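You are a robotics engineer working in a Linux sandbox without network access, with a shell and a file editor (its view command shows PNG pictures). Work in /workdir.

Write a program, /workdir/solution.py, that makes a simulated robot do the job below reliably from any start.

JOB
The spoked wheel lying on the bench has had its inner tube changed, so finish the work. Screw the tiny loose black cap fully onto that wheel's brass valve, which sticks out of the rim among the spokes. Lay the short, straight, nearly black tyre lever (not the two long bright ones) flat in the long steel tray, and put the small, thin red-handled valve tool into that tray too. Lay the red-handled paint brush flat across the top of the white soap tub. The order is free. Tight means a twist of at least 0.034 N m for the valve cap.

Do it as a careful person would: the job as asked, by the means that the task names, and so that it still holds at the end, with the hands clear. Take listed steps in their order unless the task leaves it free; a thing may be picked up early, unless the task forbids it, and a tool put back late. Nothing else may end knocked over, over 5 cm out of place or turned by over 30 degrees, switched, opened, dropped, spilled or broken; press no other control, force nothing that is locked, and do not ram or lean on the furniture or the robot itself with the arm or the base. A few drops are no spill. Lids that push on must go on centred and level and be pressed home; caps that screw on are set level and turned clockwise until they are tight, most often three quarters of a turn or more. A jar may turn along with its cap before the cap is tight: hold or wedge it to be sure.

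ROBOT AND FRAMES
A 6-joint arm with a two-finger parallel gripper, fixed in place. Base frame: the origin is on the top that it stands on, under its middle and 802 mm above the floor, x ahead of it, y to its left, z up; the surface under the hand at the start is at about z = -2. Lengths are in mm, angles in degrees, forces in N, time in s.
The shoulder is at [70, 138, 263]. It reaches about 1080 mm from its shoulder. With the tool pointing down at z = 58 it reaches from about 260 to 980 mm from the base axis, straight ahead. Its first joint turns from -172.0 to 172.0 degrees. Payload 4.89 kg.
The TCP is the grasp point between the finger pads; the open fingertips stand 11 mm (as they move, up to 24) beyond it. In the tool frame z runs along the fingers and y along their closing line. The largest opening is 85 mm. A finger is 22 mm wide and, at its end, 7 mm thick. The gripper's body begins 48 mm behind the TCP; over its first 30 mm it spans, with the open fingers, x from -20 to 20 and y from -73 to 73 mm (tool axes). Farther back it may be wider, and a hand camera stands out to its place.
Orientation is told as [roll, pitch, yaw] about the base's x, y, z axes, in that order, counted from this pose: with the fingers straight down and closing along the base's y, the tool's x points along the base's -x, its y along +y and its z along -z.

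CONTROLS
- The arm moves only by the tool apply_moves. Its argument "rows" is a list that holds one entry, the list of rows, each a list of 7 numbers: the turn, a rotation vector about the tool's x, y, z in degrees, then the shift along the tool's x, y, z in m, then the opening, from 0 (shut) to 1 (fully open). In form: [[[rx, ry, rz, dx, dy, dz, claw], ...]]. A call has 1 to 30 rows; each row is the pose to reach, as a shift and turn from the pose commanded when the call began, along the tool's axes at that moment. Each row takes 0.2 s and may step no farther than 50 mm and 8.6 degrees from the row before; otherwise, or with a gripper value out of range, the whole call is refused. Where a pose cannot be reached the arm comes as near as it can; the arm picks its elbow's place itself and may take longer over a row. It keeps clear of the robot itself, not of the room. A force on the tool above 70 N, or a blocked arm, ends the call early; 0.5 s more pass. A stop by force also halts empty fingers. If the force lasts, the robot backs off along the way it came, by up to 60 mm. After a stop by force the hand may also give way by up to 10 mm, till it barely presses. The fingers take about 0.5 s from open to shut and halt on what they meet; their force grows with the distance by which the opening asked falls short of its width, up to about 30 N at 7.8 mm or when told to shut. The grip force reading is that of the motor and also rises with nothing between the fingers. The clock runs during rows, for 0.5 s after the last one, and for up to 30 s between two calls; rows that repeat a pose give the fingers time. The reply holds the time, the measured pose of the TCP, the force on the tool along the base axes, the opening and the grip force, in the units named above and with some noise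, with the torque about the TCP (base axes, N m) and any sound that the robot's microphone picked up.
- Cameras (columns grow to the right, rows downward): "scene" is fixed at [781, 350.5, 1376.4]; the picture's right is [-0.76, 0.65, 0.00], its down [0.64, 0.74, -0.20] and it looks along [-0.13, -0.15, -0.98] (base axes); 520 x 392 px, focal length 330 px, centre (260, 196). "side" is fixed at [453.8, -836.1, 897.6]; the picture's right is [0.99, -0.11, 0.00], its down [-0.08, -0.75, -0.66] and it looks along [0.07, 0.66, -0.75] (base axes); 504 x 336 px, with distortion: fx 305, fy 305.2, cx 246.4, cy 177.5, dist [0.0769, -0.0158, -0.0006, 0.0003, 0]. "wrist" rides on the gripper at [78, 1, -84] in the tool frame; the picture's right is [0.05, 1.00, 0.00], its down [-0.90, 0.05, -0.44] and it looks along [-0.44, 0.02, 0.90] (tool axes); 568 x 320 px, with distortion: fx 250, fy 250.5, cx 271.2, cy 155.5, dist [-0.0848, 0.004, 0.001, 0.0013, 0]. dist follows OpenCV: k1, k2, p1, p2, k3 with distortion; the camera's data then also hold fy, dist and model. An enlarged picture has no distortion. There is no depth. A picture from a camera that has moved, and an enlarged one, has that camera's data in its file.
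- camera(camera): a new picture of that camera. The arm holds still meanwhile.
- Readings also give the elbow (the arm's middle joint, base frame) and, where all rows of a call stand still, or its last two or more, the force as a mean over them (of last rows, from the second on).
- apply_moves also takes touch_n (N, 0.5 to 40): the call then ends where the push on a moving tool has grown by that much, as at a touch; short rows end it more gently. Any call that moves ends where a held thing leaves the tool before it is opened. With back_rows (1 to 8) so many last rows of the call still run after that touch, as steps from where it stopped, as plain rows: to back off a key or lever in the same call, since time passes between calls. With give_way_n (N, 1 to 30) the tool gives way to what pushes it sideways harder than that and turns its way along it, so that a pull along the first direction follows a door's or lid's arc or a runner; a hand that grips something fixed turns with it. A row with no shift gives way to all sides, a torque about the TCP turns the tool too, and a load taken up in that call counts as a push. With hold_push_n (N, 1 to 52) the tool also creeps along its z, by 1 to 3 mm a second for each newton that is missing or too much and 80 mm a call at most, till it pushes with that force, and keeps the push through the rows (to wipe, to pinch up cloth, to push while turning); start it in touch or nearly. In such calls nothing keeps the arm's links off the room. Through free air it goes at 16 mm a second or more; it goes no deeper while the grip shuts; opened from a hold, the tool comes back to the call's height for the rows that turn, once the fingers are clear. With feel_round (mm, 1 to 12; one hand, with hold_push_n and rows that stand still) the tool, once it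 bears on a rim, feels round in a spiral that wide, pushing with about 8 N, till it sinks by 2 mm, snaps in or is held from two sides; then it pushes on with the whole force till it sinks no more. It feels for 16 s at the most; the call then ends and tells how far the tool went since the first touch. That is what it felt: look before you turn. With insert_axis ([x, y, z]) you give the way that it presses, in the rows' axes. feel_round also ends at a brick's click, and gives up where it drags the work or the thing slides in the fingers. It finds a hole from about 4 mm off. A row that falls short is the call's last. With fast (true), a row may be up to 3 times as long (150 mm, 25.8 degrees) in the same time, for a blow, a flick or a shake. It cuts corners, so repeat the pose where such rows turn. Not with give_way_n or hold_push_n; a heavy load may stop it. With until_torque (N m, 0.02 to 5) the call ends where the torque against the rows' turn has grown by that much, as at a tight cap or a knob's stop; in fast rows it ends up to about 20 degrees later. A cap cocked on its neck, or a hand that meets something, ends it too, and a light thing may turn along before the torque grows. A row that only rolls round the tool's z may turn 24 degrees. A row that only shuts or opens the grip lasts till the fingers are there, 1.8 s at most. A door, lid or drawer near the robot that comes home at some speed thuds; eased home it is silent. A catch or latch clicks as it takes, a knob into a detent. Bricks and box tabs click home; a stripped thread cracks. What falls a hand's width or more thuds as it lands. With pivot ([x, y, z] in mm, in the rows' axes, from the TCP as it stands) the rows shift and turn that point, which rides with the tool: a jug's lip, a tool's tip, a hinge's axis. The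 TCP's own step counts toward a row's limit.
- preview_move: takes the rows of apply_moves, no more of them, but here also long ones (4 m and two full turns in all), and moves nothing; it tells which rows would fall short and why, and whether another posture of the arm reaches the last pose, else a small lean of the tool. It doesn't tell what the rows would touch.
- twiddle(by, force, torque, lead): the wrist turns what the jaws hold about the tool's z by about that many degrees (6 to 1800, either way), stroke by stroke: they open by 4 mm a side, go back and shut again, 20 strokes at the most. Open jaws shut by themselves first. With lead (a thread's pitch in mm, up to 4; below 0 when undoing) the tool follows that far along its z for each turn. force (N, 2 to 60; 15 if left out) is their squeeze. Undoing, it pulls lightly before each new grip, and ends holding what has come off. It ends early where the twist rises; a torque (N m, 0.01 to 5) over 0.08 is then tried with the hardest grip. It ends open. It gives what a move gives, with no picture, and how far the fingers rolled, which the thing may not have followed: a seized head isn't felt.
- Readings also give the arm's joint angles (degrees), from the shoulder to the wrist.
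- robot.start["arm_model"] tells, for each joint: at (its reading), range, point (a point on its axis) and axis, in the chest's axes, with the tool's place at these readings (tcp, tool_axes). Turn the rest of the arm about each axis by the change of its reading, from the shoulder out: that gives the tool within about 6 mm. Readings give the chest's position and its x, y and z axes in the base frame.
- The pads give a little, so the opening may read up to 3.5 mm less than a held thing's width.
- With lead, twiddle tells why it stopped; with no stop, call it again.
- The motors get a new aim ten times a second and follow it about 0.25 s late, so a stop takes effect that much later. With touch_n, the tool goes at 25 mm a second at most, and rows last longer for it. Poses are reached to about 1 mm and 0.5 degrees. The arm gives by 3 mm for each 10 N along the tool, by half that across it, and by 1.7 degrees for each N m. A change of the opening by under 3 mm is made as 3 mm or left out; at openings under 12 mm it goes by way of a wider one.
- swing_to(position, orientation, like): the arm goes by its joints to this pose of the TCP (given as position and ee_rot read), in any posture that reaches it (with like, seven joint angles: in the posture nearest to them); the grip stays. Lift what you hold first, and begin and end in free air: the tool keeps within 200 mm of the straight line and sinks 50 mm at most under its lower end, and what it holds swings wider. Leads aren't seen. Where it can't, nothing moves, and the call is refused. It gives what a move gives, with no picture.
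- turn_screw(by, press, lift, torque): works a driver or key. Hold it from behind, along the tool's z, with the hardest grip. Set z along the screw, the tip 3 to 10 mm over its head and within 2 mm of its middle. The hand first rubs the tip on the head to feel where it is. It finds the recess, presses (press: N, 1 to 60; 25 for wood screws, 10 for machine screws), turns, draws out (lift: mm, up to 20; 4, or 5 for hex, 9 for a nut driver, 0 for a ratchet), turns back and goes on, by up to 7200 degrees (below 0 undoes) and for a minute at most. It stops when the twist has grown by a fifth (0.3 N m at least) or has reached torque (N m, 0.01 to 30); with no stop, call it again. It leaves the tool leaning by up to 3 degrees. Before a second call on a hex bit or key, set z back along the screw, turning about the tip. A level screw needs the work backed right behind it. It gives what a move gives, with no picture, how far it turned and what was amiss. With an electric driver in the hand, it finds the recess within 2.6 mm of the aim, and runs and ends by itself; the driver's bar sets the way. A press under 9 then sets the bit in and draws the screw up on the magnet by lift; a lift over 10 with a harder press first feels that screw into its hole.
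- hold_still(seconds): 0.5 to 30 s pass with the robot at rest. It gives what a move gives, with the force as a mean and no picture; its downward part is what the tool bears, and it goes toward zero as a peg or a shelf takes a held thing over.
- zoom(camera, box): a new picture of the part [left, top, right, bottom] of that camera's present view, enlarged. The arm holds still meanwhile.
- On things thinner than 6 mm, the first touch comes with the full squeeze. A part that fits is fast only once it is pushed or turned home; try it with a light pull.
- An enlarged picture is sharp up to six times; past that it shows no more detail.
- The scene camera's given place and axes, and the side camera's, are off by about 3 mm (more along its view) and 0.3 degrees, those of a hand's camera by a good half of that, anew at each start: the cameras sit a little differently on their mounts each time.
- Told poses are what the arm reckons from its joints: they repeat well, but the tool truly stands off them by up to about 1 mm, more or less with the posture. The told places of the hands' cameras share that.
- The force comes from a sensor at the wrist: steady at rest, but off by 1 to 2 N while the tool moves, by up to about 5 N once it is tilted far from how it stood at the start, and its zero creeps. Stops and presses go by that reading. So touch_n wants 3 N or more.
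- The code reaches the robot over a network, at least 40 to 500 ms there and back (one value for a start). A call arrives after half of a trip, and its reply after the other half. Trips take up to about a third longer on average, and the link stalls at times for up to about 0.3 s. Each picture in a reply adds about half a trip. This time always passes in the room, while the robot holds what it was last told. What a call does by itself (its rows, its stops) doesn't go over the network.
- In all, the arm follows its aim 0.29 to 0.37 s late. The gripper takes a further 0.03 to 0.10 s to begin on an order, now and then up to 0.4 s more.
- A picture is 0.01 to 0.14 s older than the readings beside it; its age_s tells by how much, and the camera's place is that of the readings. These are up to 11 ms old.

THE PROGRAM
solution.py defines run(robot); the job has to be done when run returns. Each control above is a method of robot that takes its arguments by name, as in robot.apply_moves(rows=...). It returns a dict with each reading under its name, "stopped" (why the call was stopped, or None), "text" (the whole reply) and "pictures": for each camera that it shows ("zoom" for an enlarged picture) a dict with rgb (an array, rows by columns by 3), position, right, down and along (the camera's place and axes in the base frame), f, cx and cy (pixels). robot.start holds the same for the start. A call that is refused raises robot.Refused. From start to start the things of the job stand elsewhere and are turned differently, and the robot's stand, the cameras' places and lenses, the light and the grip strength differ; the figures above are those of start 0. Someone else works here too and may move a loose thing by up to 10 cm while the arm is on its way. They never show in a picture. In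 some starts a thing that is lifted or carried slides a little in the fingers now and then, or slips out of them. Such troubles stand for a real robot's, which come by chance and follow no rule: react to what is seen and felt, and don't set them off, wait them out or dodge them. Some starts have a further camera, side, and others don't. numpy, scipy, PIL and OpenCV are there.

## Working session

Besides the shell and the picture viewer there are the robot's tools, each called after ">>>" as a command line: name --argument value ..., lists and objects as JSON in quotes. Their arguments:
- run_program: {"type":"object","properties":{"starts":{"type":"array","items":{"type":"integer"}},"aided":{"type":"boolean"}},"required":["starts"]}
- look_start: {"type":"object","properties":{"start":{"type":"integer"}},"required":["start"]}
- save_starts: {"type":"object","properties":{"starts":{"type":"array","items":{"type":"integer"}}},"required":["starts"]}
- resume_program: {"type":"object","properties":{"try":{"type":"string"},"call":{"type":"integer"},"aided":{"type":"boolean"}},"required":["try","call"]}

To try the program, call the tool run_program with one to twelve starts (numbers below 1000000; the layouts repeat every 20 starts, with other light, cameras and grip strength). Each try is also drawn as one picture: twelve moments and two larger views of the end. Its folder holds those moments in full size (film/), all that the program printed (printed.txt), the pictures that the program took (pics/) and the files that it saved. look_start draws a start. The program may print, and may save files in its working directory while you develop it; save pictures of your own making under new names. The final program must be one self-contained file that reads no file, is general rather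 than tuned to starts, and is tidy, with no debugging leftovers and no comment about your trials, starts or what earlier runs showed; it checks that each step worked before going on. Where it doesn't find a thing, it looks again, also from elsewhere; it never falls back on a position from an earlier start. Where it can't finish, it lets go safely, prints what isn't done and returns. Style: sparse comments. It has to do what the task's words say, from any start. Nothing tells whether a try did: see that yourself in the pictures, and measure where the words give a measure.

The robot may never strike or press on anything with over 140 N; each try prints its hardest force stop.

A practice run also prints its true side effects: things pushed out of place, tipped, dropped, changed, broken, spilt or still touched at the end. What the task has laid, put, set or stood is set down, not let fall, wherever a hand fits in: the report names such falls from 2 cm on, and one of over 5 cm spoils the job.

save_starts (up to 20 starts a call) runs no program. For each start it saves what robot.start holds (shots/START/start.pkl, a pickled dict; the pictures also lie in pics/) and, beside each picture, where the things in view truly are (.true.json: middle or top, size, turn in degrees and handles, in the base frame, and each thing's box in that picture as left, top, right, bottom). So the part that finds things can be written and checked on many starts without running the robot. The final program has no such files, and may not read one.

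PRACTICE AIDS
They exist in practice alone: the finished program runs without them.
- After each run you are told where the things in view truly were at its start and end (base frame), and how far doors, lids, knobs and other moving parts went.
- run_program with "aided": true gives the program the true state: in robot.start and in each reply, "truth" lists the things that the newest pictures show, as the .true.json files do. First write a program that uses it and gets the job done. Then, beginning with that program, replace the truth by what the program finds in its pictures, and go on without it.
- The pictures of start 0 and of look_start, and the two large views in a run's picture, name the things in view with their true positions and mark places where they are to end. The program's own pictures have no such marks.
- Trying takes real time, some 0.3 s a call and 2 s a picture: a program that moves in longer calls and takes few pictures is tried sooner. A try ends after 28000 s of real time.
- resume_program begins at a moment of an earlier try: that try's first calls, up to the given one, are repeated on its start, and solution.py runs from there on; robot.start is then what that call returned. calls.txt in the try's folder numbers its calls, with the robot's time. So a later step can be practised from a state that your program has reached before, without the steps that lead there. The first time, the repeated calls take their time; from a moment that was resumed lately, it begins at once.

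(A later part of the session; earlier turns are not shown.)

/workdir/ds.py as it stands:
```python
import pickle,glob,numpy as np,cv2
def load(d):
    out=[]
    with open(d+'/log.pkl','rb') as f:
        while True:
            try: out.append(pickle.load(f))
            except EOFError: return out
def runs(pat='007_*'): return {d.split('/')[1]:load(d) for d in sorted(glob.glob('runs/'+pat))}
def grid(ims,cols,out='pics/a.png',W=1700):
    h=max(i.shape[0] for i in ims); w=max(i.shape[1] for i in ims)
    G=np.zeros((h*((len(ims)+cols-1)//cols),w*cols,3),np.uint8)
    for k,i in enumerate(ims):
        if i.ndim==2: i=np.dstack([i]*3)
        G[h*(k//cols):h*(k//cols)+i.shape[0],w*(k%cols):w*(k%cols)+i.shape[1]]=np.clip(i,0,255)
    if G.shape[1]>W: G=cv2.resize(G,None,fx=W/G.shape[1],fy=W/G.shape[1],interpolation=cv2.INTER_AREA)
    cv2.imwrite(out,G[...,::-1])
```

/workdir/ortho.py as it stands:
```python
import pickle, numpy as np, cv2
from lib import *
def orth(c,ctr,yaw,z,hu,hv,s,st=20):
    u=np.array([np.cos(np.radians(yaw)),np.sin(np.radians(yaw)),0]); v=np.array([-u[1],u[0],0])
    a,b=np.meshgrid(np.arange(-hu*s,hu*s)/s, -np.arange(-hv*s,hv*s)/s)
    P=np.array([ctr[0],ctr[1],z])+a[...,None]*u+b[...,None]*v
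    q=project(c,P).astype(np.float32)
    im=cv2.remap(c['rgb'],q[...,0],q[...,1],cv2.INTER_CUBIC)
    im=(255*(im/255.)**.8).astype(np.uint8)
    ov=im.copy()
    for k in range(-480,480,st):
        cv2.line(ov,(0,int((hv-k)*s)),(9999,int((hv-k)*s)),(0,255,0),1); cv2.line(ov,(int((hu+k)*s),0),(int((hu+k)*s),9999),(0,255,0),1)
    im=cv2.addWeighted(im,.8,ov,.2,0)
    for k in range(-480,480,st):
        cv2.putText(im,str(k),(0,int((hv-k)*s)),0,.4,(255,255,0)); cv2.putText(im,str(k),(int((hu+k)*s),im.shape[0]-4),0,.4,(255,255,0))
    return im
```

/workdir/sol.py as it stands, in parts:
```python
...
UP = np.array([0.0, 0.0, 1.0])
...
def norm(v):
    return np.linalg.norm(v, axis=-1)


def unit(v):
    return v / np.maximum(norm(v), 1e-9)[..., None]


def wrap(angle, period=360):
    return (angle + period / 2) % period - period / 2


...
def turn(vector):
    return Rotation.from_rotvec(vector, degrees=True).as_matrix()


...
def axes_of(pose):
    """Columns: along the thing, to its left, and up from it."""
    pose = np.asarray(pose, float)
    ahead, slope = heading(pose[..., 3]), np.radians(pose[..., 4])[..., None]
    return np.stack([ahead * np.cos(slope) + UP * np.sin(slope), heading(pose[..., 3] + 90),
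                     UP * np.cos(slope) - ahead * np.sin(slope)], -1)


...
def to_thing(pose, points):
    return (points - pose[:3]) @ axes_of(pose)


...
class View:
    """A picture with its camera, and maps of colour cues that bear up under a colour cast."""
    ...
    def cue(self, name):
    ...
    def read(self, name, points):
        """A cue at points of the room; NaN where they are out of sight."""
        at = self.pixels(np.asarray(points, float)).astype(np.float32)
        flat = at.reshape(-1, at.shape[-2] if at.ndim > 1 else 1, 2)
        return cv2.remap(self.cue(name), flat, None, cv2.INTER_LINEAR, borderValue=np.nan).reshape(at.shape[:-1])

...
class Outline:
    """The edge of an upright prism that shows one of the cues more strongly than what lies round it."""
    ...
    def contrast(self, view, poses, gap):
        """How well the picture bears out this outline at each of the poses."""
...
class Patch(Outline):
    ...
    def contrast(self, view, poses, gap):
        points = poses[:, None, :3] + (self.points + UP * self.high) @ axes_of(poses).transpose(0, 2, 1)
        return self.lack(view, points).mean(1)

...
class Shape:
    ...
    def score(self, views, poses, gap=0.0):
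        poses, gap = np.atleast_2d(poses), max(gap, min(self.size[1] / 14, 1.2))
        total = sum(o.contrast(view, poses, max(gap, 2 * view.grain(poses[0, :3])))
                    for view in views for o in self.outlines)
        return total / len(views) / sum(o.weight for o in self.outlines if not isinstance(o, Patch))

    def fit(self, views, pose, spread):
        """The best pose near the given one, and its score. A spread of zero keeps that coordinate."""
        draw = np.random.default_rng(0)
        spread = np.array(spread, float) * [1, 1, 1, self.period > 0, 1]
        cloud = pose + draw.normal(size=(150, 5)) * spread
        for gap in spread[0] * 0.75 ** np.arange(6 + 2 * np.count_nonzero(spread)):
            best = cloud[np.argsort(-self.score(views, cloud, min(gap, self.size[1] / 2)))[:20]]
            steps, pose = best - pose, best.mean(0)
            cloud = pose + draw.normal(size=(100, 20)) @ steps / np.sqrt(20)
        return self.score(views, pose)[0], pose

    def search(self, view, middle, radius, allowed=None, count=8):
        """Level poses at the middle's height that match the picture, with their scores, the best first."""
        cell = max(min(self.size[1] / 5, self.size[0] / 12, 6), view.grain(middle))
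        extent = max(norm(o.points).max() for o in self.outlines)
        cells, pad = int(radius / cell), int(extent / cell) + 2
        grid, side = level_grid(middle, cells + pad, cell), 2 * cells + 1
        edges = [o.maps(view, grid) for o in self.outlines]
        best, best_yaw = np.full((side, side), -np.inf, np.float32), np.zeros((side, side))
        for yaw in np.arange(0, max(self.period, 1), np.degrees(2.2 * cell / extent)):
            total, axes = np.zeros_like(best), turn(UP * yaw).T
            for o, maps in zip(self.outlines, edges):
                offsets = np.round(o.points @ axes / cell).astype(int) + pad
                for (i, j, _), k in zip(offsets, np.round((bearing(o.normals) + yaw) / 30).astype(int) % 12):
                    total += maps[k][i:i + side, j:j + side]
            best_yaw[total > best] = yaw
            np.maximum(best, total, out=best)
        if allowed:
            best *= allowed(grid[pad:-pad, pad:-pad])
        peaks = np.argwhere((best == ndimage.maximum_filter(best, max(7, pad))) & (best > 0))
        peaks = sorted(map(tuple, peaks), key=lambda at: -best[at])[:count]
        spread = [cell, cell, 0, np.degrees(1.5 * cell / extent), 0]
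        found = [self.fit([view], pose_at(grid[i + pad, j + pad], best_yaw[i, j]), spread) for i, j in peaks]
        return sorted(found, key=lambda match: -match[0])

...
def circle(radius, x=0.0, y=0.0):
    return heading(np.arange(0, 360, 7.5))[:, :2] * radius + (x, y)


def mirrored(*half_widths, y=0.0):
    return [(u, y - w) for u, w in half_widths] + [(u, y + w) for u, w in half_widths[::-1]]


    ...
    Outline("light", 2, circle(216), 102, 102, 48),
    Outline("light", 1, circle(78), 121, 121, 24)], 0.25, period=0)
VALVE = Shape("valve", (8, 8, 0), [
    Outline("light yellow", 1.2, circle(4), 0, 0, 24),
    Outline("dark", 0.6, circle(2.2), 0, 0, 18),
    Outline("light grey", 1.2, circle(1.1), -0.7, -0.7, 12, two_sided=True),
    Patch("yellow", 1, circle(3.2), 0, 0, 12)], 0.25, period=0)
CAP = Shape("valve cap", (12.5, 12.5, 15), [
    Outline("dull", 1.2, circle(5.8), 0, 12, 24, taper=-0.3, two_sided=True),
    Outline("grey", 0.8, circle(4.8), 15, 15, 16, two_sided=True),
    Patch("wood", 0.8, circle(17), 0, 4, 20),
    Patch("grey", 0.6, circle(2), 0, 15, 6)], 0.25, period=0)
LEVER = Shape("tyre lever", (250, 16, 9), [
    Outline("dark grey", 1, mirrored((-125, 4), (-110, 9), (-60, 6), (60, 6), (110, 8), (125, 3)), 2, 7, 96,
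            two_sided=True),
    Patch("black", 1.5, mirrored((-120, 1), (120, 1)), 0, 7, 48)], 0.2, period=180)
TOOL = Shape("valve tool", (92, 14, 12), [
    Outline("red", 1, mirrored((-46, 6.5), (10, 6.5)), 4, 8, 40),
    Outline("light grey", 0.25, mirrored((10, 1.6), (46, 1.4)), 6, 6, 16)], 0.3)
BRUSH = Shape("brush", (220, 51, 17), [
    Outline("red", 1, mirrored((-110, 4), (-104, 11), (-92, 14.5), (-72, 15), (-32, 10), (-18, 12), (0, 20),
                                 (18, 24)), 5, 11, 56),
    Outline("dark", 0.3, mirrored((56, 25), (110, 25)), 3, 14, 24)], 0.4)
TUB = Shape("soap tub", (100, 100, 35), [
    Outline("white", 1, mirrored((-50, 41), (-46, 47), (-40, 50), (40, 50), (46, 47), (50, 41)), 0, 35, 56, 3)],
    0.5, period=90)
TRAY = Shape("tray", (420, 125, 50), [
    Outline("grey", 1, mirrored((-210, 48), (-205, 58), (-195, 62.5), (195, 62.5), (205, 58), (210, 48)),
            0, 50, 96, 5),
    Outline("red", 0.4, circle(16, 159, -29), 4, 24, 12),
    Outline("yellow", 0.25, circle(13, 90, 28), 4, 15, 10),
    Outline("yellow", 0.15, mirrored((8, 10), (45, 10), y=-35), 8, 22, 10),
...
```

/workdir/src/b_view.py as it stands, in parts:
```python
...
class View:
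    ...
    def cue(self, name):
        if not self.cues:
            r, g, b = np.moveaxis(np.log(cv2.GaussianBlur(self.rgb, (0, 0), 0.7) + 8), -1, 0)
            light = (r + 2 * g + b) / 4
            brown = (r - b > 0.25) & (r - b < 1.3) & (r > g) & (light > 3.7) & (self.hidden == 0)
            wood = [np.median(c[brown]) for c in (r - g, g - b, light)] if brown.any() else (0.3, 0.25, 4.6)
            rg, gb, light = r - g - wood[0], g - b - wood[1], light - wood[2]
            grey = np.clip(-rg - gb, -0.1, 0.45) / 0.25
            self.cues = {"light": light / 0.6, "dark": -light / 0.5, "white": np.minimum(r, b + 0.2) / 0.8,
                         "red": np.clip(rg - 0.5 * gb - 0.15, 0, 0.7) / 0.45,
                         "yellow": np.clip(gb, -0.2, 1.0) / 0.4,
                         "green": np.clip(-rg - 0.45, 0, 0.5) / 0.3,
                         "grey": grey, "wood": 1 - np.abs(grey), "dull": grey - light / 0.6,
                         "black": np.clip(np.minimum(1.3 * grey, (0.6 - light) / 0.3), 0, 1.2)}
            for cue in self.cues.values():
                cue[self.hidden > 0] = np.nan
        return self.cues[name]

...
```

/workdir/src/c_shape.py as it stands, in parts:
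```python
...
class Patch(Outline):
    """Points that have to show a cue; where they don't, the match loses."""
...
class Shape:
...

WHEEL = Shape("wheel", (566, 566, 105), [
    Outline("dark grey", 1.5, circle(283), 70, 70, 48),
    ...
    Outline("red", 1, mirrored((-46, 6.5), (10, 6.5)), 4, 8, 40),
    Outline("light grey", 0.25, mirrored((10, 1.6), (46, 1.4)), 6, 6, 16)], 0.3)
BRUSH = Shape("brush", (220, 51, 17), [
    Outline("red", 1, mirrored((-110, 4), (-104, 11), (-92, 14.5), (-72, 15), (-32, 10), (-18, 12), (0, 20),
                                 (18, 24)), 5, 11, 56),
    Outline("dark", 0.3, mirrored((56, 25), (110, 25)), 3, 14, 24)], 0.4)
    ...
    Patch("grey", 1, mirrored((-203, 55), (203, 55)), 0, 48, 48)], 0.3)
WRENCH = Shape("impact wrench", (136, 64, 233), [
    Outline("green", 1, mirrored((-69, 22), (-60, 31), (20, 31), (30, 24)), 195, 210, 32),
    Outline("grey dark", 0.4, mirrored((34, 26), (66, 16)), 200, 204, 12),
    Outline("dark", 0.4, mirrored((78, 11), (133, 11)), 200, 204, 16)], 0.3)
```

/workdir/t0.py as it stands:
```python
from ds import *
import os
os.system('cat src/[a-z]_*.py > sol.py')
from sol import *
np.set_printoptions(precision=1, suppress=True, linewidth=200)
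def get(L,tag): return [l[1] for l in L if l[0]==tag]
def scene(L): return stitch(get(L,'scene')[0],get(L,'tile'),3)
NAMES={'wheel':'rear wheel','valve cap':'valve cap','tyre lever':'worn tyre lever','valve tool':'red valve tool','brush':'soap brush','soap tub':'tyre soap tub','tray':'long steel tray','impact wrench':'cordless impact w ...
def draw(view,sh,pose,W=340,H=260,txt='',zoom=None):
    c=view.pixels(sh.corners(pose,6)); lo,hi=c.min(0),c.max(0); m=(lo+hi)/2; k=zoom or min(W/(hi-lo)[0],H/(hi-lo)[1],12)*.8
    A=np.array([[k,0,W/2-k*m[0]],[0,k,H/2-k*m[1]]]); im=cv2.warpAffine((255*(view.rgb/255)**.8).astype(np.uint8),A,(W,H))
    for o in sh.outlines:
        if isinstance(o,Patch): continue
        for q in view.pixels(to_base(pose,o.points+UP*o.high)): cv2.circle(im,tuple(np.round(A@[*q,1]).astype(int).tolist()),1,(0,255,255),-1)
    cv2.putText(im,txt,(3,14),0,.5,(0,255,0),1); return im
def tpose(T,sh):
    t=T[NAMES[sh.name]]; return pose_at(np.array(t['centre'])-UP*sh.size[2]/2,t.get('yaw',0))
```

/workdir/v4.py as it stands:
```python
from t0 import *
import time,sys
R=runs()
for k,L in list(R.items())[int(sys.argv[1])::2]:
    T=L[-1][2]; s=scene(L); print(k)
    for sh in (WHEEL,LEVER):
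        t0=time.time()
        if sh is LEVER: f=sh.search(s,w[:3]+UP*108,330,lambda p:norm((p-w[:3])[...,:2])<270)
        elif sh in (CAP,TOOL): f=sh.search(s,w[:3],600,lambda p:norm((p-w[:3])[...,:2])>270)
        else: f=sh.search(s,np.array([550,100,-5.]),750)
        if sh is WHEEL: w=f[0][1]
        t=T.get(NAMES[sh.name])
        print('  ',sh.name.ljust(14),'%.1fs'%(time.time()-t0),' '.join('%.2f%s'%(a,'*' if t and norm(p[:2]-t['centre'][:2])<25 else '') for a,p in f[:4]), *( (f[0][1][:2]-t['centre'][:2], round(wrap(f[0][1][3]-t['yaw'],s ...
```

```bash
cd /workdir && python - <<'E'
s=open('/workdir/src/c_shape.py').read()
s=s.replace('''        """The best pose near the given one, and its score. A spread of zero keeps that coordinate."""
''','''        """The best score and pose within about the spread (along, across, up, yaw, slope) of the given pose."""
''')
s=s.replace('''        cloud = pose + draw.normal(size=(150, 5)) * spread
        for gap in spread[0] * 0.75''','''        steps = draw.normal(size=(200, 5)) * spread
        cloud = pose + np.c_[steps[:, :3] @ axes_of(pose).T, steps[:, 3:]]
        for gap in spread[1] * 0.75''')
s=s.replace("spread = [cell, cell, 0,","spread = [cell + self.size[0] / 25, cell, 0,")
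s=s.replace("12)], 0.25, period=0)\nCAP","12)], 0.58, period=0)\nCAP").replace("6)], 0.25, period=0)","6)], 0.55, period=0)").replace("48)], 0.2, period=180","48)], 0.45, period=180").replace("24)], 0.25, period=0","24)], 0.3, period=0")
open('/workdir/src/c_shape.py','w').write(s)
s=open('/workdir/t0.py').read()
s=s.replace("os.system('cat src/[a-z]_*.py > sol.py')","os.system('cat src/[a-z]_*.py > sol%d.tmp; mv sol%d.tmp sol.py'%(os.getpid(),os.getpid()))")
open('/workdir/t0.py','w').write(s)
E
sed -i 's/(WHEEL,LEVER)/(WHEEL,LEVER,TRAY,WRENCH)/' v4.py
python v4.py 0 > o0.txt & python v4.py 1 > o1.txt; wait; cat o0.txt o1.txt | sort -s -k1,2 | grep -v '^007\|wheel'
cat > v8.py <<'E'
from t0 import *
R=runs(); ims=[]
for k,L in R.items():
    T=L[-1][2]; zb=T['long steel tray']['foot_top_z'][0]
    t=tpose(T,VALVE); t[2]+=3
    rays=[]
    for l in L:
        if l[0] in('valve','valve_mid'):
            v=View(l[1]); a,p=VALVE.search(v,t[:3],12,count=3)[0]; rays.append((v.eye,unit(p[:3]-v.eye),l[4]))
    def miss(x):
        return np.concatenate([np.cross(x[:3]-e-Rm@x[3:6],Rm@turn(x[6:])@Rm.T@d)/.15 for e,d,Rm in rays]+[x[3:6]/2,x[6:]/.2])
    r=least_squares(miss,np.r_[t[:3],np.zeros(6)]); x=r.x
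    print(k[-2:],'valve',x[:2]-t[:2],round(x[2]-zb,1),'cam',x[3:6],x[6:].round(2).tolist(),'res',round(abs(r.fun[:-6]).max()*.15,2),end=' ')
    def V(tag):
        o=[]
        for l in L:
            if l[0]==tag:
                v=View(l[1]); v.eye=v.eye+l[4]@x[3:6]; v.axes=v.axes@(l[4]@turn(x[6:])@l[4].T).T; o.append(v)
        return o
    t=tpose(T,CAP); t[2]=zb; print('cap',*[CAP.search(v,t[:3],20)[0][1][:2]-t[:2] for v in V('cap')],CAP.fit(V('cap'),t,[2,2,3,0,0])[1][:3]-t[:3])
    o='     '
    for tag,sh in (('lever',LEVER),('tool',TOOL),('brush',BRUSH),('tray',TRAY),('tub',TUB)):
        t=tpose(T,sh); vs=V(tag); f=sh.search(vs[0],t[:3],130,count=4)+[(0,t)]*2; a,p=f[0]
        if sh is LEVER: a,p=sh.fit(vs,p,[6,2,4,1,3])
        d=p-t; d[3]=wrap(d[3],sh.period)
        o+='%s %.2f/%.2f %s '%(tag,a,f[1][0],d if sh is LEVER else d[[0,1,3]])
    print(o)
E
python v8.py
```

```text
   impact wrench  0.2s 0.62* 0.30 0.28 0.28 [17.7  0.8] -0.7
   impact wrench  0.2s 0.63* 0.31 0.30 0.28 [-9.7 -0.1] -2.3
   impact wrench  0.2s 0.52* 0.33 0.32 0.30 [ 0.6 -3.6] -5.1
   impact wrench  0.2s 0.55* 0.35 0.31 0.29 [8.5 5. ] -5.3
   impact wrench  0.2s 0.64* 0.28 0.26 0.25 [0.7 2. ] -0.2
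   impact wrench  0.2s 0.52* 0.30 0.29 0.29 [ 2.1 -2.1] -4.9
   impact wrench  0.2s 0.65* 0.31 0.30 0.30 [-1.  -0.5] 0.0
   impact wrench  0.2s 0.62* 0.33 0.31 0.30 [-8.6 -4.9] 0.3
   impact wrench  0.2s 0.54* 0.25 0.25 0.24 [ 7.  -1.1] 0.1
   impact wrench  0.2s 0.52* 0.33 0.33 0.32 [-3.4 -6.8] -0.1
   impact wrench  0.2s 0.62* 0.31 0.30 0.28 [-1.6 -0.1] -0.3
   impact wrench  0.2s 0.64* 0.33 0.32 0.30 [2.8 3.3] -0.2
   tray           0.5s 0.45* 0.22 0.21 0.21 [ 7.7 -6.2] 0.5
   tray           0.5s 0.48* 0.23 0.22 0.20 [-5.7 -8.7] 0.7
   tray           0.5s 0.57* 0.22 0.22 0.21 [ 8.1 -2.3] -0.0
   tray           0.5s 0.44* 0.30 0.24 0.21 [ 0.2 -6.6] -1.6
   tray           0.5s 0.41* 0.27 0.24 0.22 [-5.2  0.6] 0.8
   tray           0.5s 0.60* 0.27 0.22 0.21 [ 4.8 -6.8] 0.1
   tray           0.5s 0.49* 0.22 0.22 0.21 [-10.3  -9.5] 0.4
   tray           0.5s 0.40* 0.31 0.28 0.27 [ 6.1 -2.5] -0.4
   tray           0.5s 0.43* 0.23 0.22 0.16 [ -1.3 -10.9] 1.0
   tray           0.5s 0.35* 0.26 0.21 0.20 [-0.5 -3.1] -1.8
   tray           0.6s 0.45* 0.27 0.23 0.23 [ 0.2 -6.6] 0.7
   tray           0.6s 0.52* 0.22 0.21 0.20 [ 9.8 -0.2] 1.2
   tyre lever     0.3s 0.64* 0.39 0.38 0.33 [  9.  -11.6] 1.0
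   tyre lever     0.3s 0.59* 0.40 0.37 0.35 [-5.8 -0.9] -0.0
   tyre lever     0.3s 0.65* 0.31 0.31 0.29 [-3.8 -6.2] -1.7
   tyre lever     0.3s 0.60* 0.55 0.52 0.44 [3.1 2.3] -1.5
   tyre lever     0.3s 0.66* 0.47 0.39 0.31 [-1.7 -4.2] -0.4
   tyre lever     0.3s 0.65* 0.39 0.27 0.26 [-3.9 -6. ] -1.3
   tyre lever     0.3s 0.63* 0.37 0.36 0.35 [-1.2 -4.9] 0.8
   tyre lever     0.3s 0.72* 0.41 0.39 0.34 [-7.7 -4.3] 0.9
   tyre lever     0.3s 0.72* 0.42 0.41 0.30 [ 5.  -3.7] 1.0
   tyre lever     0.3s 0.57* 0.43 0.42 0.42 [-14.  -17.3] -0.6
   tyre lever     0.3s 0.75* 0.38 0.36 0.32 [-4.  -0.2] 1.3
   tyre lever     0.3s 0.67* 0.46 0.41 0.41 [8.5 2.2] 0.6
21 valve [ 0.6 -0.6] 112.7 cam [ 1.6  2.3 -0.1] [-0.05, 0.09, -0.03] res 0.1 cap [1.3 0.6] [ 0.9 -0. ] [ 1.1 -0.2 -1.9]
     lever 0.67/0.28 [ 0.  -7.2 -1.8 -0.3 -4.9] tool 0.87/0.71 [ 0.7  0.3 -0.7] brush 0.76/0.29 [-0.3  2.2 -0.2] tray 0.26/0.00 [ 0.7  4.5 -0.1] tub 0.64/0.28 [ 0.2 -3.1  0.5] 
22 valve [ 0.3 -0.4] 111.2 cam [ 0.9  0.6 -0.3] [0.12, 0.09, -0.01] res 0.13 cap [0.4 0.9] [-0.7  0.4] [-0.6  0.2 -1.7]
     lever 0.71/0.27 [-1.5  0.1  0.4  1.  -3.3] tool 0.93/0.75 [ 0.2  1.2 -0. ] brush 0.93/0.43 [1.2 2.4 0.3] tray 0.52/0.00 [ 1.5 -3.   0.8] tub 0.88/0.17 [-1.3 -0.5 -0.1] 
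23 valve [-0.4 -0.1] 110.3 cam [0.7 0.7 0.3] [-0.02, 0.03, -0.02] res 0.24 cap [ 0.8 -0.9] [ 0.8 -0.2] [ 0.6 -0.8 -0.4]
     lever 0.67/0.00 [-0.6  0.3 -2.1  0.9 -3.4] tool 0.96/0.79 [ 0.1 -0.2 -0.3] brush 0.79/0.50 [ 7.1 -0.2 -0.1] tray 0.68/0.00 [-0.  -2.9  0.4] tub 0.91/0.17 [-0.9 -0.3  0.3] 
24 valve [ 0.3 -0.4] 110.8 cam [-0.3  2.4  0.5] [0.0, -0.02, -0.04] res 0.18 cap [ 2.3 -0.3] [1.1 0.2] [ 1.6 -0.6 -1.2]
     lever 0.71/0.29 [-1.9 -0.8  0.9  1.2 -2.6] tool 0.96/0.80 [ 1.4 -1.3  0.3] brush 0.88/0.40 [-2.5 -2.4  0.2] tray 0.40/0.00 [-1.3 -1.8  0.4] tub 0.69/0.22 [-0.1  0.2  0.9] 
26 valve [-0.5  0.7] 110.7 cam [-0.2  2.4  1.5] [-0.04, -0.07, -0.03] res 0.15 cap [-0.9 -0.3] [-1.  -0.4] [-0.9 -0.5 -0.5]
     lever 0.72/0.00 [-0.3  0.  -1.3  0.3 -3.3] tool 0.92/0.75 [-1.8  0.4  0.1] brush 0.84/0.32 [-1.1  3.5  0.4] tray 0.64/0.00 [-0.1 -4.3  0.9] tub 0.66/0.29 [ 0.3  1.8 -0. ] 
27 valve [0.3 0.4] 111.5 cam [0.2 0.2 1. ] [-0.27, -0.02, -0.0] res 0.19 cap [0.5 0.6] [0.  1.1] [ 0.4  0.7 -1.6]
     lever 0.74/-0.01 [-0.6 -0.5 -0.5  0.8 -3.1] tool 0.96/0.78 [-0.4  0.7  0. ] brush 0.90/0.34 [ 0.7 -3.2  0.1] tray 0.57/0.00 [ 0.2  0.2 -0.3] tub 0.69/0.35 [0.7 0.  0.9] 
28 valve [ 0.2 -0.5] 113.0 cam [-0.   2.7 -0.6] [0.02, 0.05, -0.03] res 0.14 cap [0.6 0.1] [-0.2 -0. ] [ 0.2 -0.5 -2. ]
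     lever 0.71/0.28 [-0.3 -5.3 -2.  -0.5 -4.9] tool 0.96/0.78 [0.1 0.1 0.3] brush 0.94/0.39 [-1.7  2.4  0.5] tray 0.15/0.00 [2.9 1.4 1.3] tub 0.94/0.44 [-0.  -1.1 -0.5] 
31 valve [-1.   0.3] 111.8 cam [1.8 0.8 0. ] [-0.03, 0.12, -0.01] res 0.3 cap [-0.2 -0.2] [-1.  -0.2] [-0.9 -0.8 -1.9]
     lever 0.72/0.25 [-2.2 -1.3 -0.6  0.5 -3.1] tool 0.92/0.77 [-0.2  0.4 -0. ] brush 0.68/0.45 [ 4.5  3.9 -0.5] tray 0.60/0.00 [-1.2 -3.2  1.4] tub 0.64/0.16 [-1.2 -0.1  0.2] 
33 valve [-0.2 -0.1] 113.3 cam [ 0.8  2.1 -0.9] [0.0, 0.08, -0.03] res 0.12 cap [0.6 0.5] [-0.   0.5] [-0.3  0.  -1.8]
     lever 0.67/0.17 [-2.8 -0.6 -0.   0.9 -2.5] tool 0.91/0.76 [ 0.   1.6 -0.1] brush 0.83/0.32 [-0.2  2.7  0.2] tray 0.46/0.21 [-3.3 -2.2 -0.2] tub 0.72/0.14 [-2.1 -0.9 -0.4] 
35 valve [-0.3  0.1] 112.8 cam [1.9 1.8 0.1] [-0.1, 0.11, -0.02] res 0.16 cap [0.1 0.9] [-0.2  0.6] [-0.2  0.5 -0.8]
     lever 0.69/0.20 [-0.4  0.5 -1.1 -0.1 -3.5] tool 0.46/0.34 [-0.2  1.1  1.3] brush 0.92/0.37 [-2.1 -2.8  0.5] tray 0.48/0.21 [-0.5 -1.3 -0.6] tub 0.57/0.18 [ 0.3  1.1 -0. ] 
37 valve [-0.7  0.2] 110.1 cam [2.4 1.  1.4] [0.02, 0.1, -0.01] res 0.23 cap [0.1 1.2] [-0.6  1.4] [-0.5  1.  -2.2]
     lever 0.72/0.22 [-1.3  0.5 -0.9  0.  -3.5] tool 0.97/0.26 [0.9 1.3 0.1] brush 0.89/0.41 [-4.7 -1.8  0.3] tray 0.39/0.21 [ 0.7  0.5 -1.4] tub 0.92/0.24 [-2.7 -1.2  0.4] 
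38 valve [-0.3 -0.5] 111.0 cam [2.2 2.  0.9] [-0.24, 0.08, -0.03] res 0.13 cap [0.3 0.3] [-0.3  0.6] [-0.1  0.1 -1.4]
     lever 0.67/0.28 [-2.7 -1.3 -1.2  0.8 -3.3] tool 0.92/0.76 [-0.4  0.5 -0.1] brush 0.90/0.00 [-3.8 -2.7  0.5] tray 0.59/0.00 [ 3.8 -0.9  1.2] tub 0.84/0.17 [-1.4 -0.2  0.1] 
```

```bash
cd /workdir && cat > v6.py <<'E'
from t0 import *
R=runs(); ims=[]
for k in ('21','28','24','37','26'):
    L=R['007_start'+k]; T=L[-1][2]; t=tpose(T,TRAY); v=View(get(L,'tray')[0])
    a,p=TRAY.fit([v],t,[5,5,0,1,0]); ims.append(draw(v,TRAY,t,560,260,txt='%.2f'%a+str([round(float(o.contrast(v,p[None],2)[0]/o.weight),2) for o in TRAY.outlines]),zoom=1.15))
    s=scene(L); a,p=TRAY.fit([s],t,[8,6,0,1,0]); ims.append(draw(s,TRAY,p,560,260,txt='%.2f'%a+str([round(float(o.contrast(s,p[None],3)[0]/o.weight),2) for o in TRAY.outlines])))
    g=v.cue('grey'); v.rgb=np.dstack([g*110+44]*3); ims.append(draw(v,TRAY,t,560,260,zoom=1.15))
grid(ims,3)
E
python v6.py
```

```text
(no output)
```

View /workdir/pics/a.png

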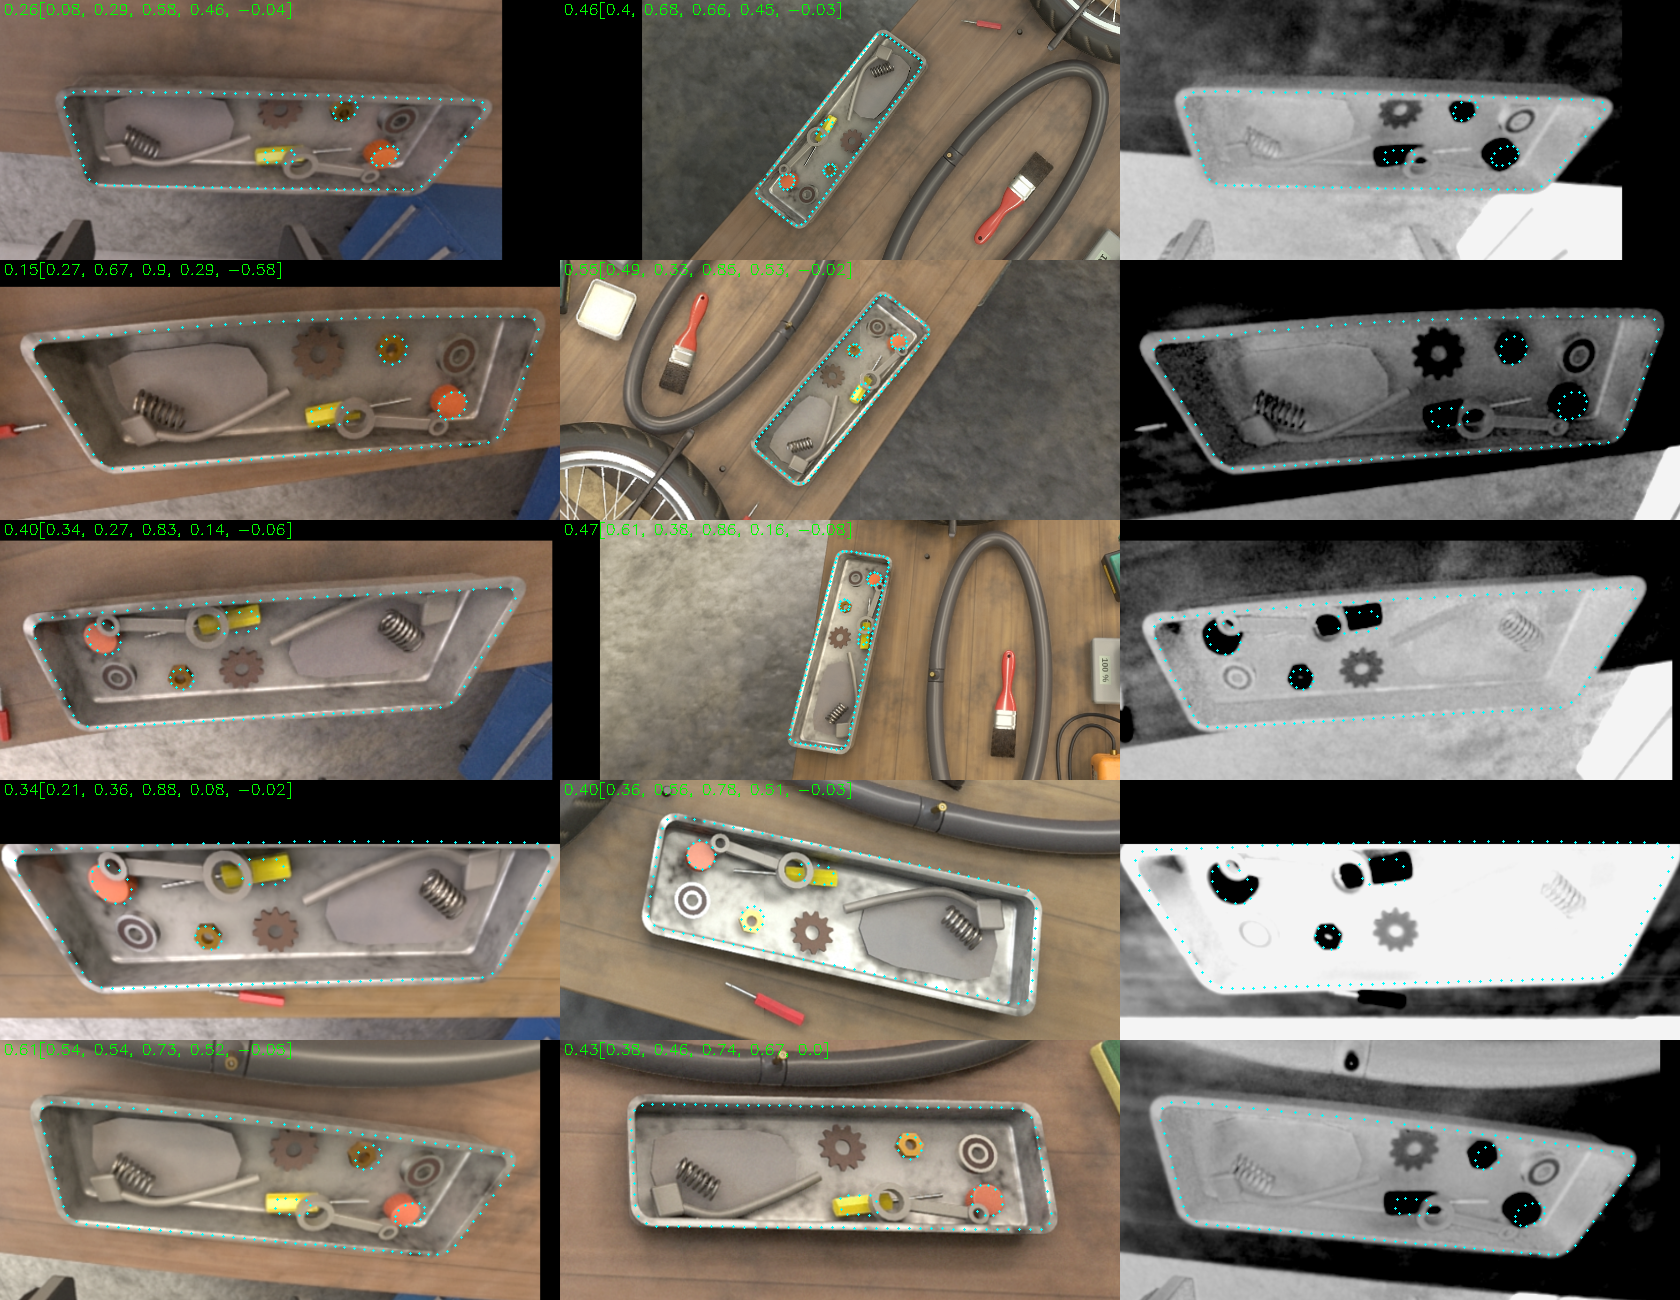

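```bash
cd /workdir && python - <<'E'
s=open('/workdir/src/b_view.py').read()
a=s.index("            brown = (r - b"); b=s.index("            grey = np.clip")
s=s[:a]+'''            warmth = r - b
            wood = (warmth < 1.3) & (r - g > 0.2 * warmth) & (r - g < 0.85 * warmth) & (light > 3.7) & (self.hidden == 0)
            wood = wood & (abs(warmth - np.percentile(warmth[wood], 80)) < 0.14) if wood.sum() > 99 else light > 0
            rg, gb, light = (c - np.median(c[wood]) for c in (r - g, g - b, light))
'''+s[b:]
open('/workdir/src/b_view.py','w').write(s)
E
cat > v9.py <<'E'
from t0 import *
from scipy.optimize import minimize
R=runs(); D={'tray':[],'brush':[],'tub':[]}
for k,L in R.items():
    T=L[-1][2]
    for tag,sh in (('tray',TRAY),('brush',BRUSH),('tub',TUB)):
        for l in L:
            if l[0]==tag:
                v=View(l[1]); v.eye=v.eye+l[4]@[1,1.6,.3]; t=tpose(T,sh); t[2]=T['long steel tray']['foot_top_z'][0]; D[tag].append((v,t))
def rb(l,w,r=14): return mirrored((-l,w-r),(-l+r*.3,w-r*.3),(-l+r,w),(l-r,w),(l-r*.3,w-r*.3),(l,w-r))
def opt(tag,f,x0):
    g=lambda x:-np.mean([f(x).contrast(v,t[None],2.)[0] for v,t in D[tag]])
    r=minimize(g,x0,method='Nelder-Mead',options=dict(initial_simplex=np.vstack([x0,x0+3*np.eye(len(x0))]),maxfev=120)); print(tag,f(x0).cues,r.x,round(-r.fun,2))
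opt('tray',lambda x:Outline('grey',1,rb(x[0],x[1]),0,x[2],96,x[3]),np.array([214,66,49,8.]))
opt('tray',lambda x:Outline('grey light',1,rb(x[0],x[1]),0,x[2],96,x[3]),np.array([214,66,49,8.]))
opt('tray',lambda x:Outline('dark',1,rb(x[0],x[1],10),x[2],x[2],96),np.array([206,58,49.]))
opt('tray',lambda x:Outline('red',1,circle(x[0],x[1],x[2]),4,x[3],12),np.array([16,159,-29,24.]))
opt('tray',lambda x:Outline('yellow',1,circle(x[0],x[1],x[2]),4,15,12),np.array([13,90,28.]))
opt('tray',lambda x:Outline('dark wood',1,circle(x[0],x[1],x[2]),4,9,24),np.array([21,20,25.]))
opt('tray',lambda x:Outline('yellow',1,mirrored((x[0],x[1]),(x[3],x[1]),y=x[2]),8,18,12),np.array([8,10,-35.,45]))
opt('brush',lambda x:Outline('red',1,mirrored((x[0], 4), (x[0]+6, 11), (-92, 14.5), (-72, 15), (-32, 10), (-18, 12), (0, 20),(x[1], 24)),x[2],x[3],56),np.array([-110,18,5,11.]))
opt('brush',lambda x:Outline('dark',1,mirrored((x[0],x[1]),(x[2],x[1])),3,14,24),np.array([56,25,110.]))
opt('tub',lambda x:Outline('white',1,rb(x[0],x[0],x[1]),0,35,56,x[2]),np.array([50,10,3.]))
E
python v9.py
```

```text
tray ['grey'] [216.   67.8  49.    7.6] 0.52
tray ['grey', 'light'] [216.   67.7  48.9   7.5] 0.58
tray ['dark'] [208.5  59.6  47.6] 0.58
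tray ['red'] [ 16.5 160.5 -30.2  20.2] 0.39
tray ['yellow'] [10.8 89.5 27.5] 0.89
tray ['dark', 'wood'] [23.2 20.  24.5] 0.6
tray ['yellow'] [  1.8   9.5 -37.1  34.6] 0.79
brush ['red'] [-114.4   15.3    4.1   10.8] 0.73
brush ['dark'] [ 56.6  25.5 107.4] 0.71
tub ['white'] [51.  10.7  6.5] 0.68
```

```bash
cd /workdir && python - <<'E'
s=open('/workdir/src/c_shape.py').read()
a=s.index("BRUSH = Shape"); b=s.index("WRENCH = Shape")
s=s[:a]+'''BRUSH = Shape("brush", (222, 51, 17), [
    Outline("red", 1, mirrored((-114, 4), (-108, 11), (-94, 14.5), (-74, 15), (-34, 10), (-20, 12), (-2, 20), (15, 24)),
            4, 11, 56),
    Outline("dark", 0.3, mirrored((55, 25.5), (108, 25.5)), 3, 14, 24)], 0.55)
TUB = Shape("soap tub", (102, 102, 35), [
    Outline("white", 1, rounded(51, 51, 11), 0, 35, 56, taper=6),
    Patch("light", 1, rounded(30, 30, 5), 0, 28, 16)], 0.45, period=90)
TRAY = Shape("tray", (432, 136, 50), [
    Outline("grey light", 1, rounded(216, 68, 14), 0, 49, 80, taper=7.5),
    Outline("dark", 0.8, rounded(208.5, 59.6, 10), 48, 48, 80),
    Outline("red", 0.3, circle(16.5, 160, -30), 4, 21, 12),
    Outline("yellow", 0.2, circle(11, 89.5, 27.5), 4, 15, 10),
    Outline("yellow", 0.2, mirrored((2, 9.5), (35, 9.5), y=-37), 8, 18, 10),
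    Outline("dark wood", 0.1, circle(23, 20, 24.5), 4, 9, 12),
    Patch("grey", 0.6, rounded(205, 57, 10), 0, 48, 40)], 0.35)
'''+s[b:]
s=s.replace('''WHEEL = Shape''','''def rounded(x, y, corner):
    return mirrored((-x, y - corner), (0.3 * corner - x, y - 0.3 * corner), (corner - x, y),
                    (x - corner, y), (x - 0.3 * corner, y - 0.3 * corner), (x, y - corner))


WHEEL = Shape''',1).replace("16)], 0.3)\n\n\n","16)], 0.4)\n\n\n")
open('/workdir/src/c_shape.py','w').write(s)
E
cat > v4.py <<'E'
from t0 import *
R=runs(); O={}
for k,L in R.items():
    T=L[-1][2]; s=scene(L)
    for sh in (WHEEL,CAP,LEVER,BRUSH,TUB,TRAY,WRENCH):
        if sh is LEVER: f=sh.search(s,w[:3]+UP*108,330,lambda p:norm((p-w[:3])[...,:2])<250)
        elif sh in (CAP,TOOL): f=sh.search(s,w[:3],600,lambda p:norm((p-w[:3])[...,:2])>270)
        else: f=sh.search(s,np.array([550,100,-5.]),750)
        if sh is WHEEL: w=f[0][1]
        t=tpose(T,sh); ok=norm(f[0][1][:2]-t[:2])<25 and abs(wrap(f[0][1][3]-t[3],sh.period or 1))<8
        O.setdefault(sh.name,[]).append('%.2f/%.2f%s'%(f[0][0],f[1][0],'' if ok else '!'))
    for tag,sh in (('tray',TRAY),('tub',TUB),('brush',BRUSH)):
      for i,l in enumerate([l for l in L if l[0]==tag]):
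        v=View(l[1]); v.eye=v.eye+l[4]@[1,1.6,.3]; t=tpose(T,sh); a,p=sh.search(v,t[:3],130,count=3)[0]; d=to_thing(t,p[:3])
        O.setdefault('w'+tag+str(i),[]).append('%.2f(%.0f %.0f %.1f)'%(a,d[0],d[1],wrap(p[3]-t[3],sh.period)))
for n,o in O.items(): print(n.ljust(13),*o)
E
python v4.py
```

```text
wheel         0.48/0.18 0.48/0.17 0.58/0.21 0.51/0.24 0.48/0.19 0.51/0.17 0.67/0.20 0.51/0.20 0.50/0.17 0.47/0.14 0.58/0.15 0.53/0.20
valve cap     0.78/0.51 0.95/0.61 0.79/0.64 0.97/0.59 0.93/0.43 0.96/0.61 0.89/0.63 0.81/0.60 0.91/0.49 0.94/0.34 0.90/0.48 0.89/0.46
tyre lever    0.64/0.38 0.67/0.36 0.59/0.40 0.72/0.44 0.64/0.31 0.72/0.42 0.60/0.52 0.61/0.44 0.66/0.35 0.75/0.38 0.65/0.27 0.67/0.46
brush         0.94/0.27 0.96/0.38 0.83/0.35 0.94/0.25 0.81/0.35 0.96/0.32 0.89/0.46 0.93/0.42 0.89/0.32 0.93/0.32 0.97/0.31 0.89/0.21
soap tub      0.90/0.40 0.85/0.40 0.82/0.34 0.82/0.39 0.87/0.31 0.93/0.30 0.92/0.39 0.76/0.31 0.83/0.26 0.86/0.41 0.86/0.30 0.81/0.40
tray          0.79/0.17 0.81/0.20 0.88/0.19 0.76/0.18 0.80/0.17 0.81/0.24 0.83/0.19 0.91/0.19 0.82/0.24 0.65/0.15 0.80/0.25 0.89/0.20
impact wrench 0.62/0.30 0.66/0.31 0.60/0.31 0.63/0.33 0.52/0.33 0.58/0.25 0.55/0.35! 0.52/0.33 0.64/0.28 0.62/0.30 0.52/0.30 0.64/0.33
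wtray0        0.66(1 -2 -0.6) 0.78(1 1 -0.3) 0.81(1 1 -0.1) 0.70(1 -3 0.2) 0.76(-3 1 0.1) 0.77(-1 2 -0.2) 0.82(-1 2 0.5) 0.77(-1 0 0.2) 0.72(2 -1 0.1) 0.83(2 2 -0.3) 0.72(1 1 -0.2) 0.78(-2 -2 -0.4)
wtray1        0.52(1 -3 -0.1) 0.61(-0 1 -0.2) 0.70(-1 0 0.1) 0.55(3 -0 0.4) 0.60(-5 0 0.0) 0.70(-1 1 -0.0) 0.63(-1 0 0.4) 0.61(-3 1 0.3) 0.64(3 0 -0.1) 0.62(-2 2 -0.4) 0.60(-2 -0 0.2) 0.65(0 -3 -0.4)
wtub0         0.64(-1 -1 0.7) 0.90(1 1 0.2) 0.93(1 -0 0.4) 0.70(-2 -1 1.4) 0.66(1 1 0.5) 0.67(1 -0 -0.2) 0.96(-2 0 -0.4) 0.64(-1 -1 -0.5) 0.74(-1 -2 -0.2) 0.58(-1 -0 -0.2) 0.93(1 1 0.4) 0.82(1 1 -0.0)
wbrush0       0.81(1 1 -0.3) 0.93(-1 -1 0.2) 0.81(-5 0 0.4) 0.91(-1 1 0.3) 0.85(1 -3 0.2) 0.93(0 0 0.1) 0.95(1 -2 0.2) 0.69(-5 -1 -0.1) 0.86(2 -1 0.1) 0.93(-2 -1 0.6) 0.90(1 -0 0.2) 0.95(-2 -2 0.5)
```

```bash
cd /workdir && cat > v3.py <<'E'
from t0 import *
from ortho import orth
R=runs(); ims=[]
for k,z in (('21',100),('21',0),('22',100)):
    L=R['007_start'+k]; s=scene(L); sc=dict(rgb=s.rgb.astype(np.uint8),position=s.eye,right=s.axes[0],down=s.axes[1],along=s.axes[2],f=s.focal[0],cx=s.centre[0],cy=s.centre[1])
    ims.append(orth(sc,[0,0,0],0,z,360,420,.8,60)); print(L[-1][2]['tyre soap tub']['centre'])
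for k in R:
    for p in get(R[k],'side')[:1]:
        if len(ims)<6: ims.append(cv2.resize(p['rgb'],None,fx=1.14,fy=1.14))
grid(ims,3)
E
python v3.py; python - <<'E'
import cv2
a=cv2.imread('/workdir/pics/a.png'); cv2.imwrite('/workdir/pics/a.png',a[:1060])
E
```

```text
[113.0, 302.0, 10.0]
[113.0, 302.0, 10.0]
[307.0, 187.0, 13.0]
```

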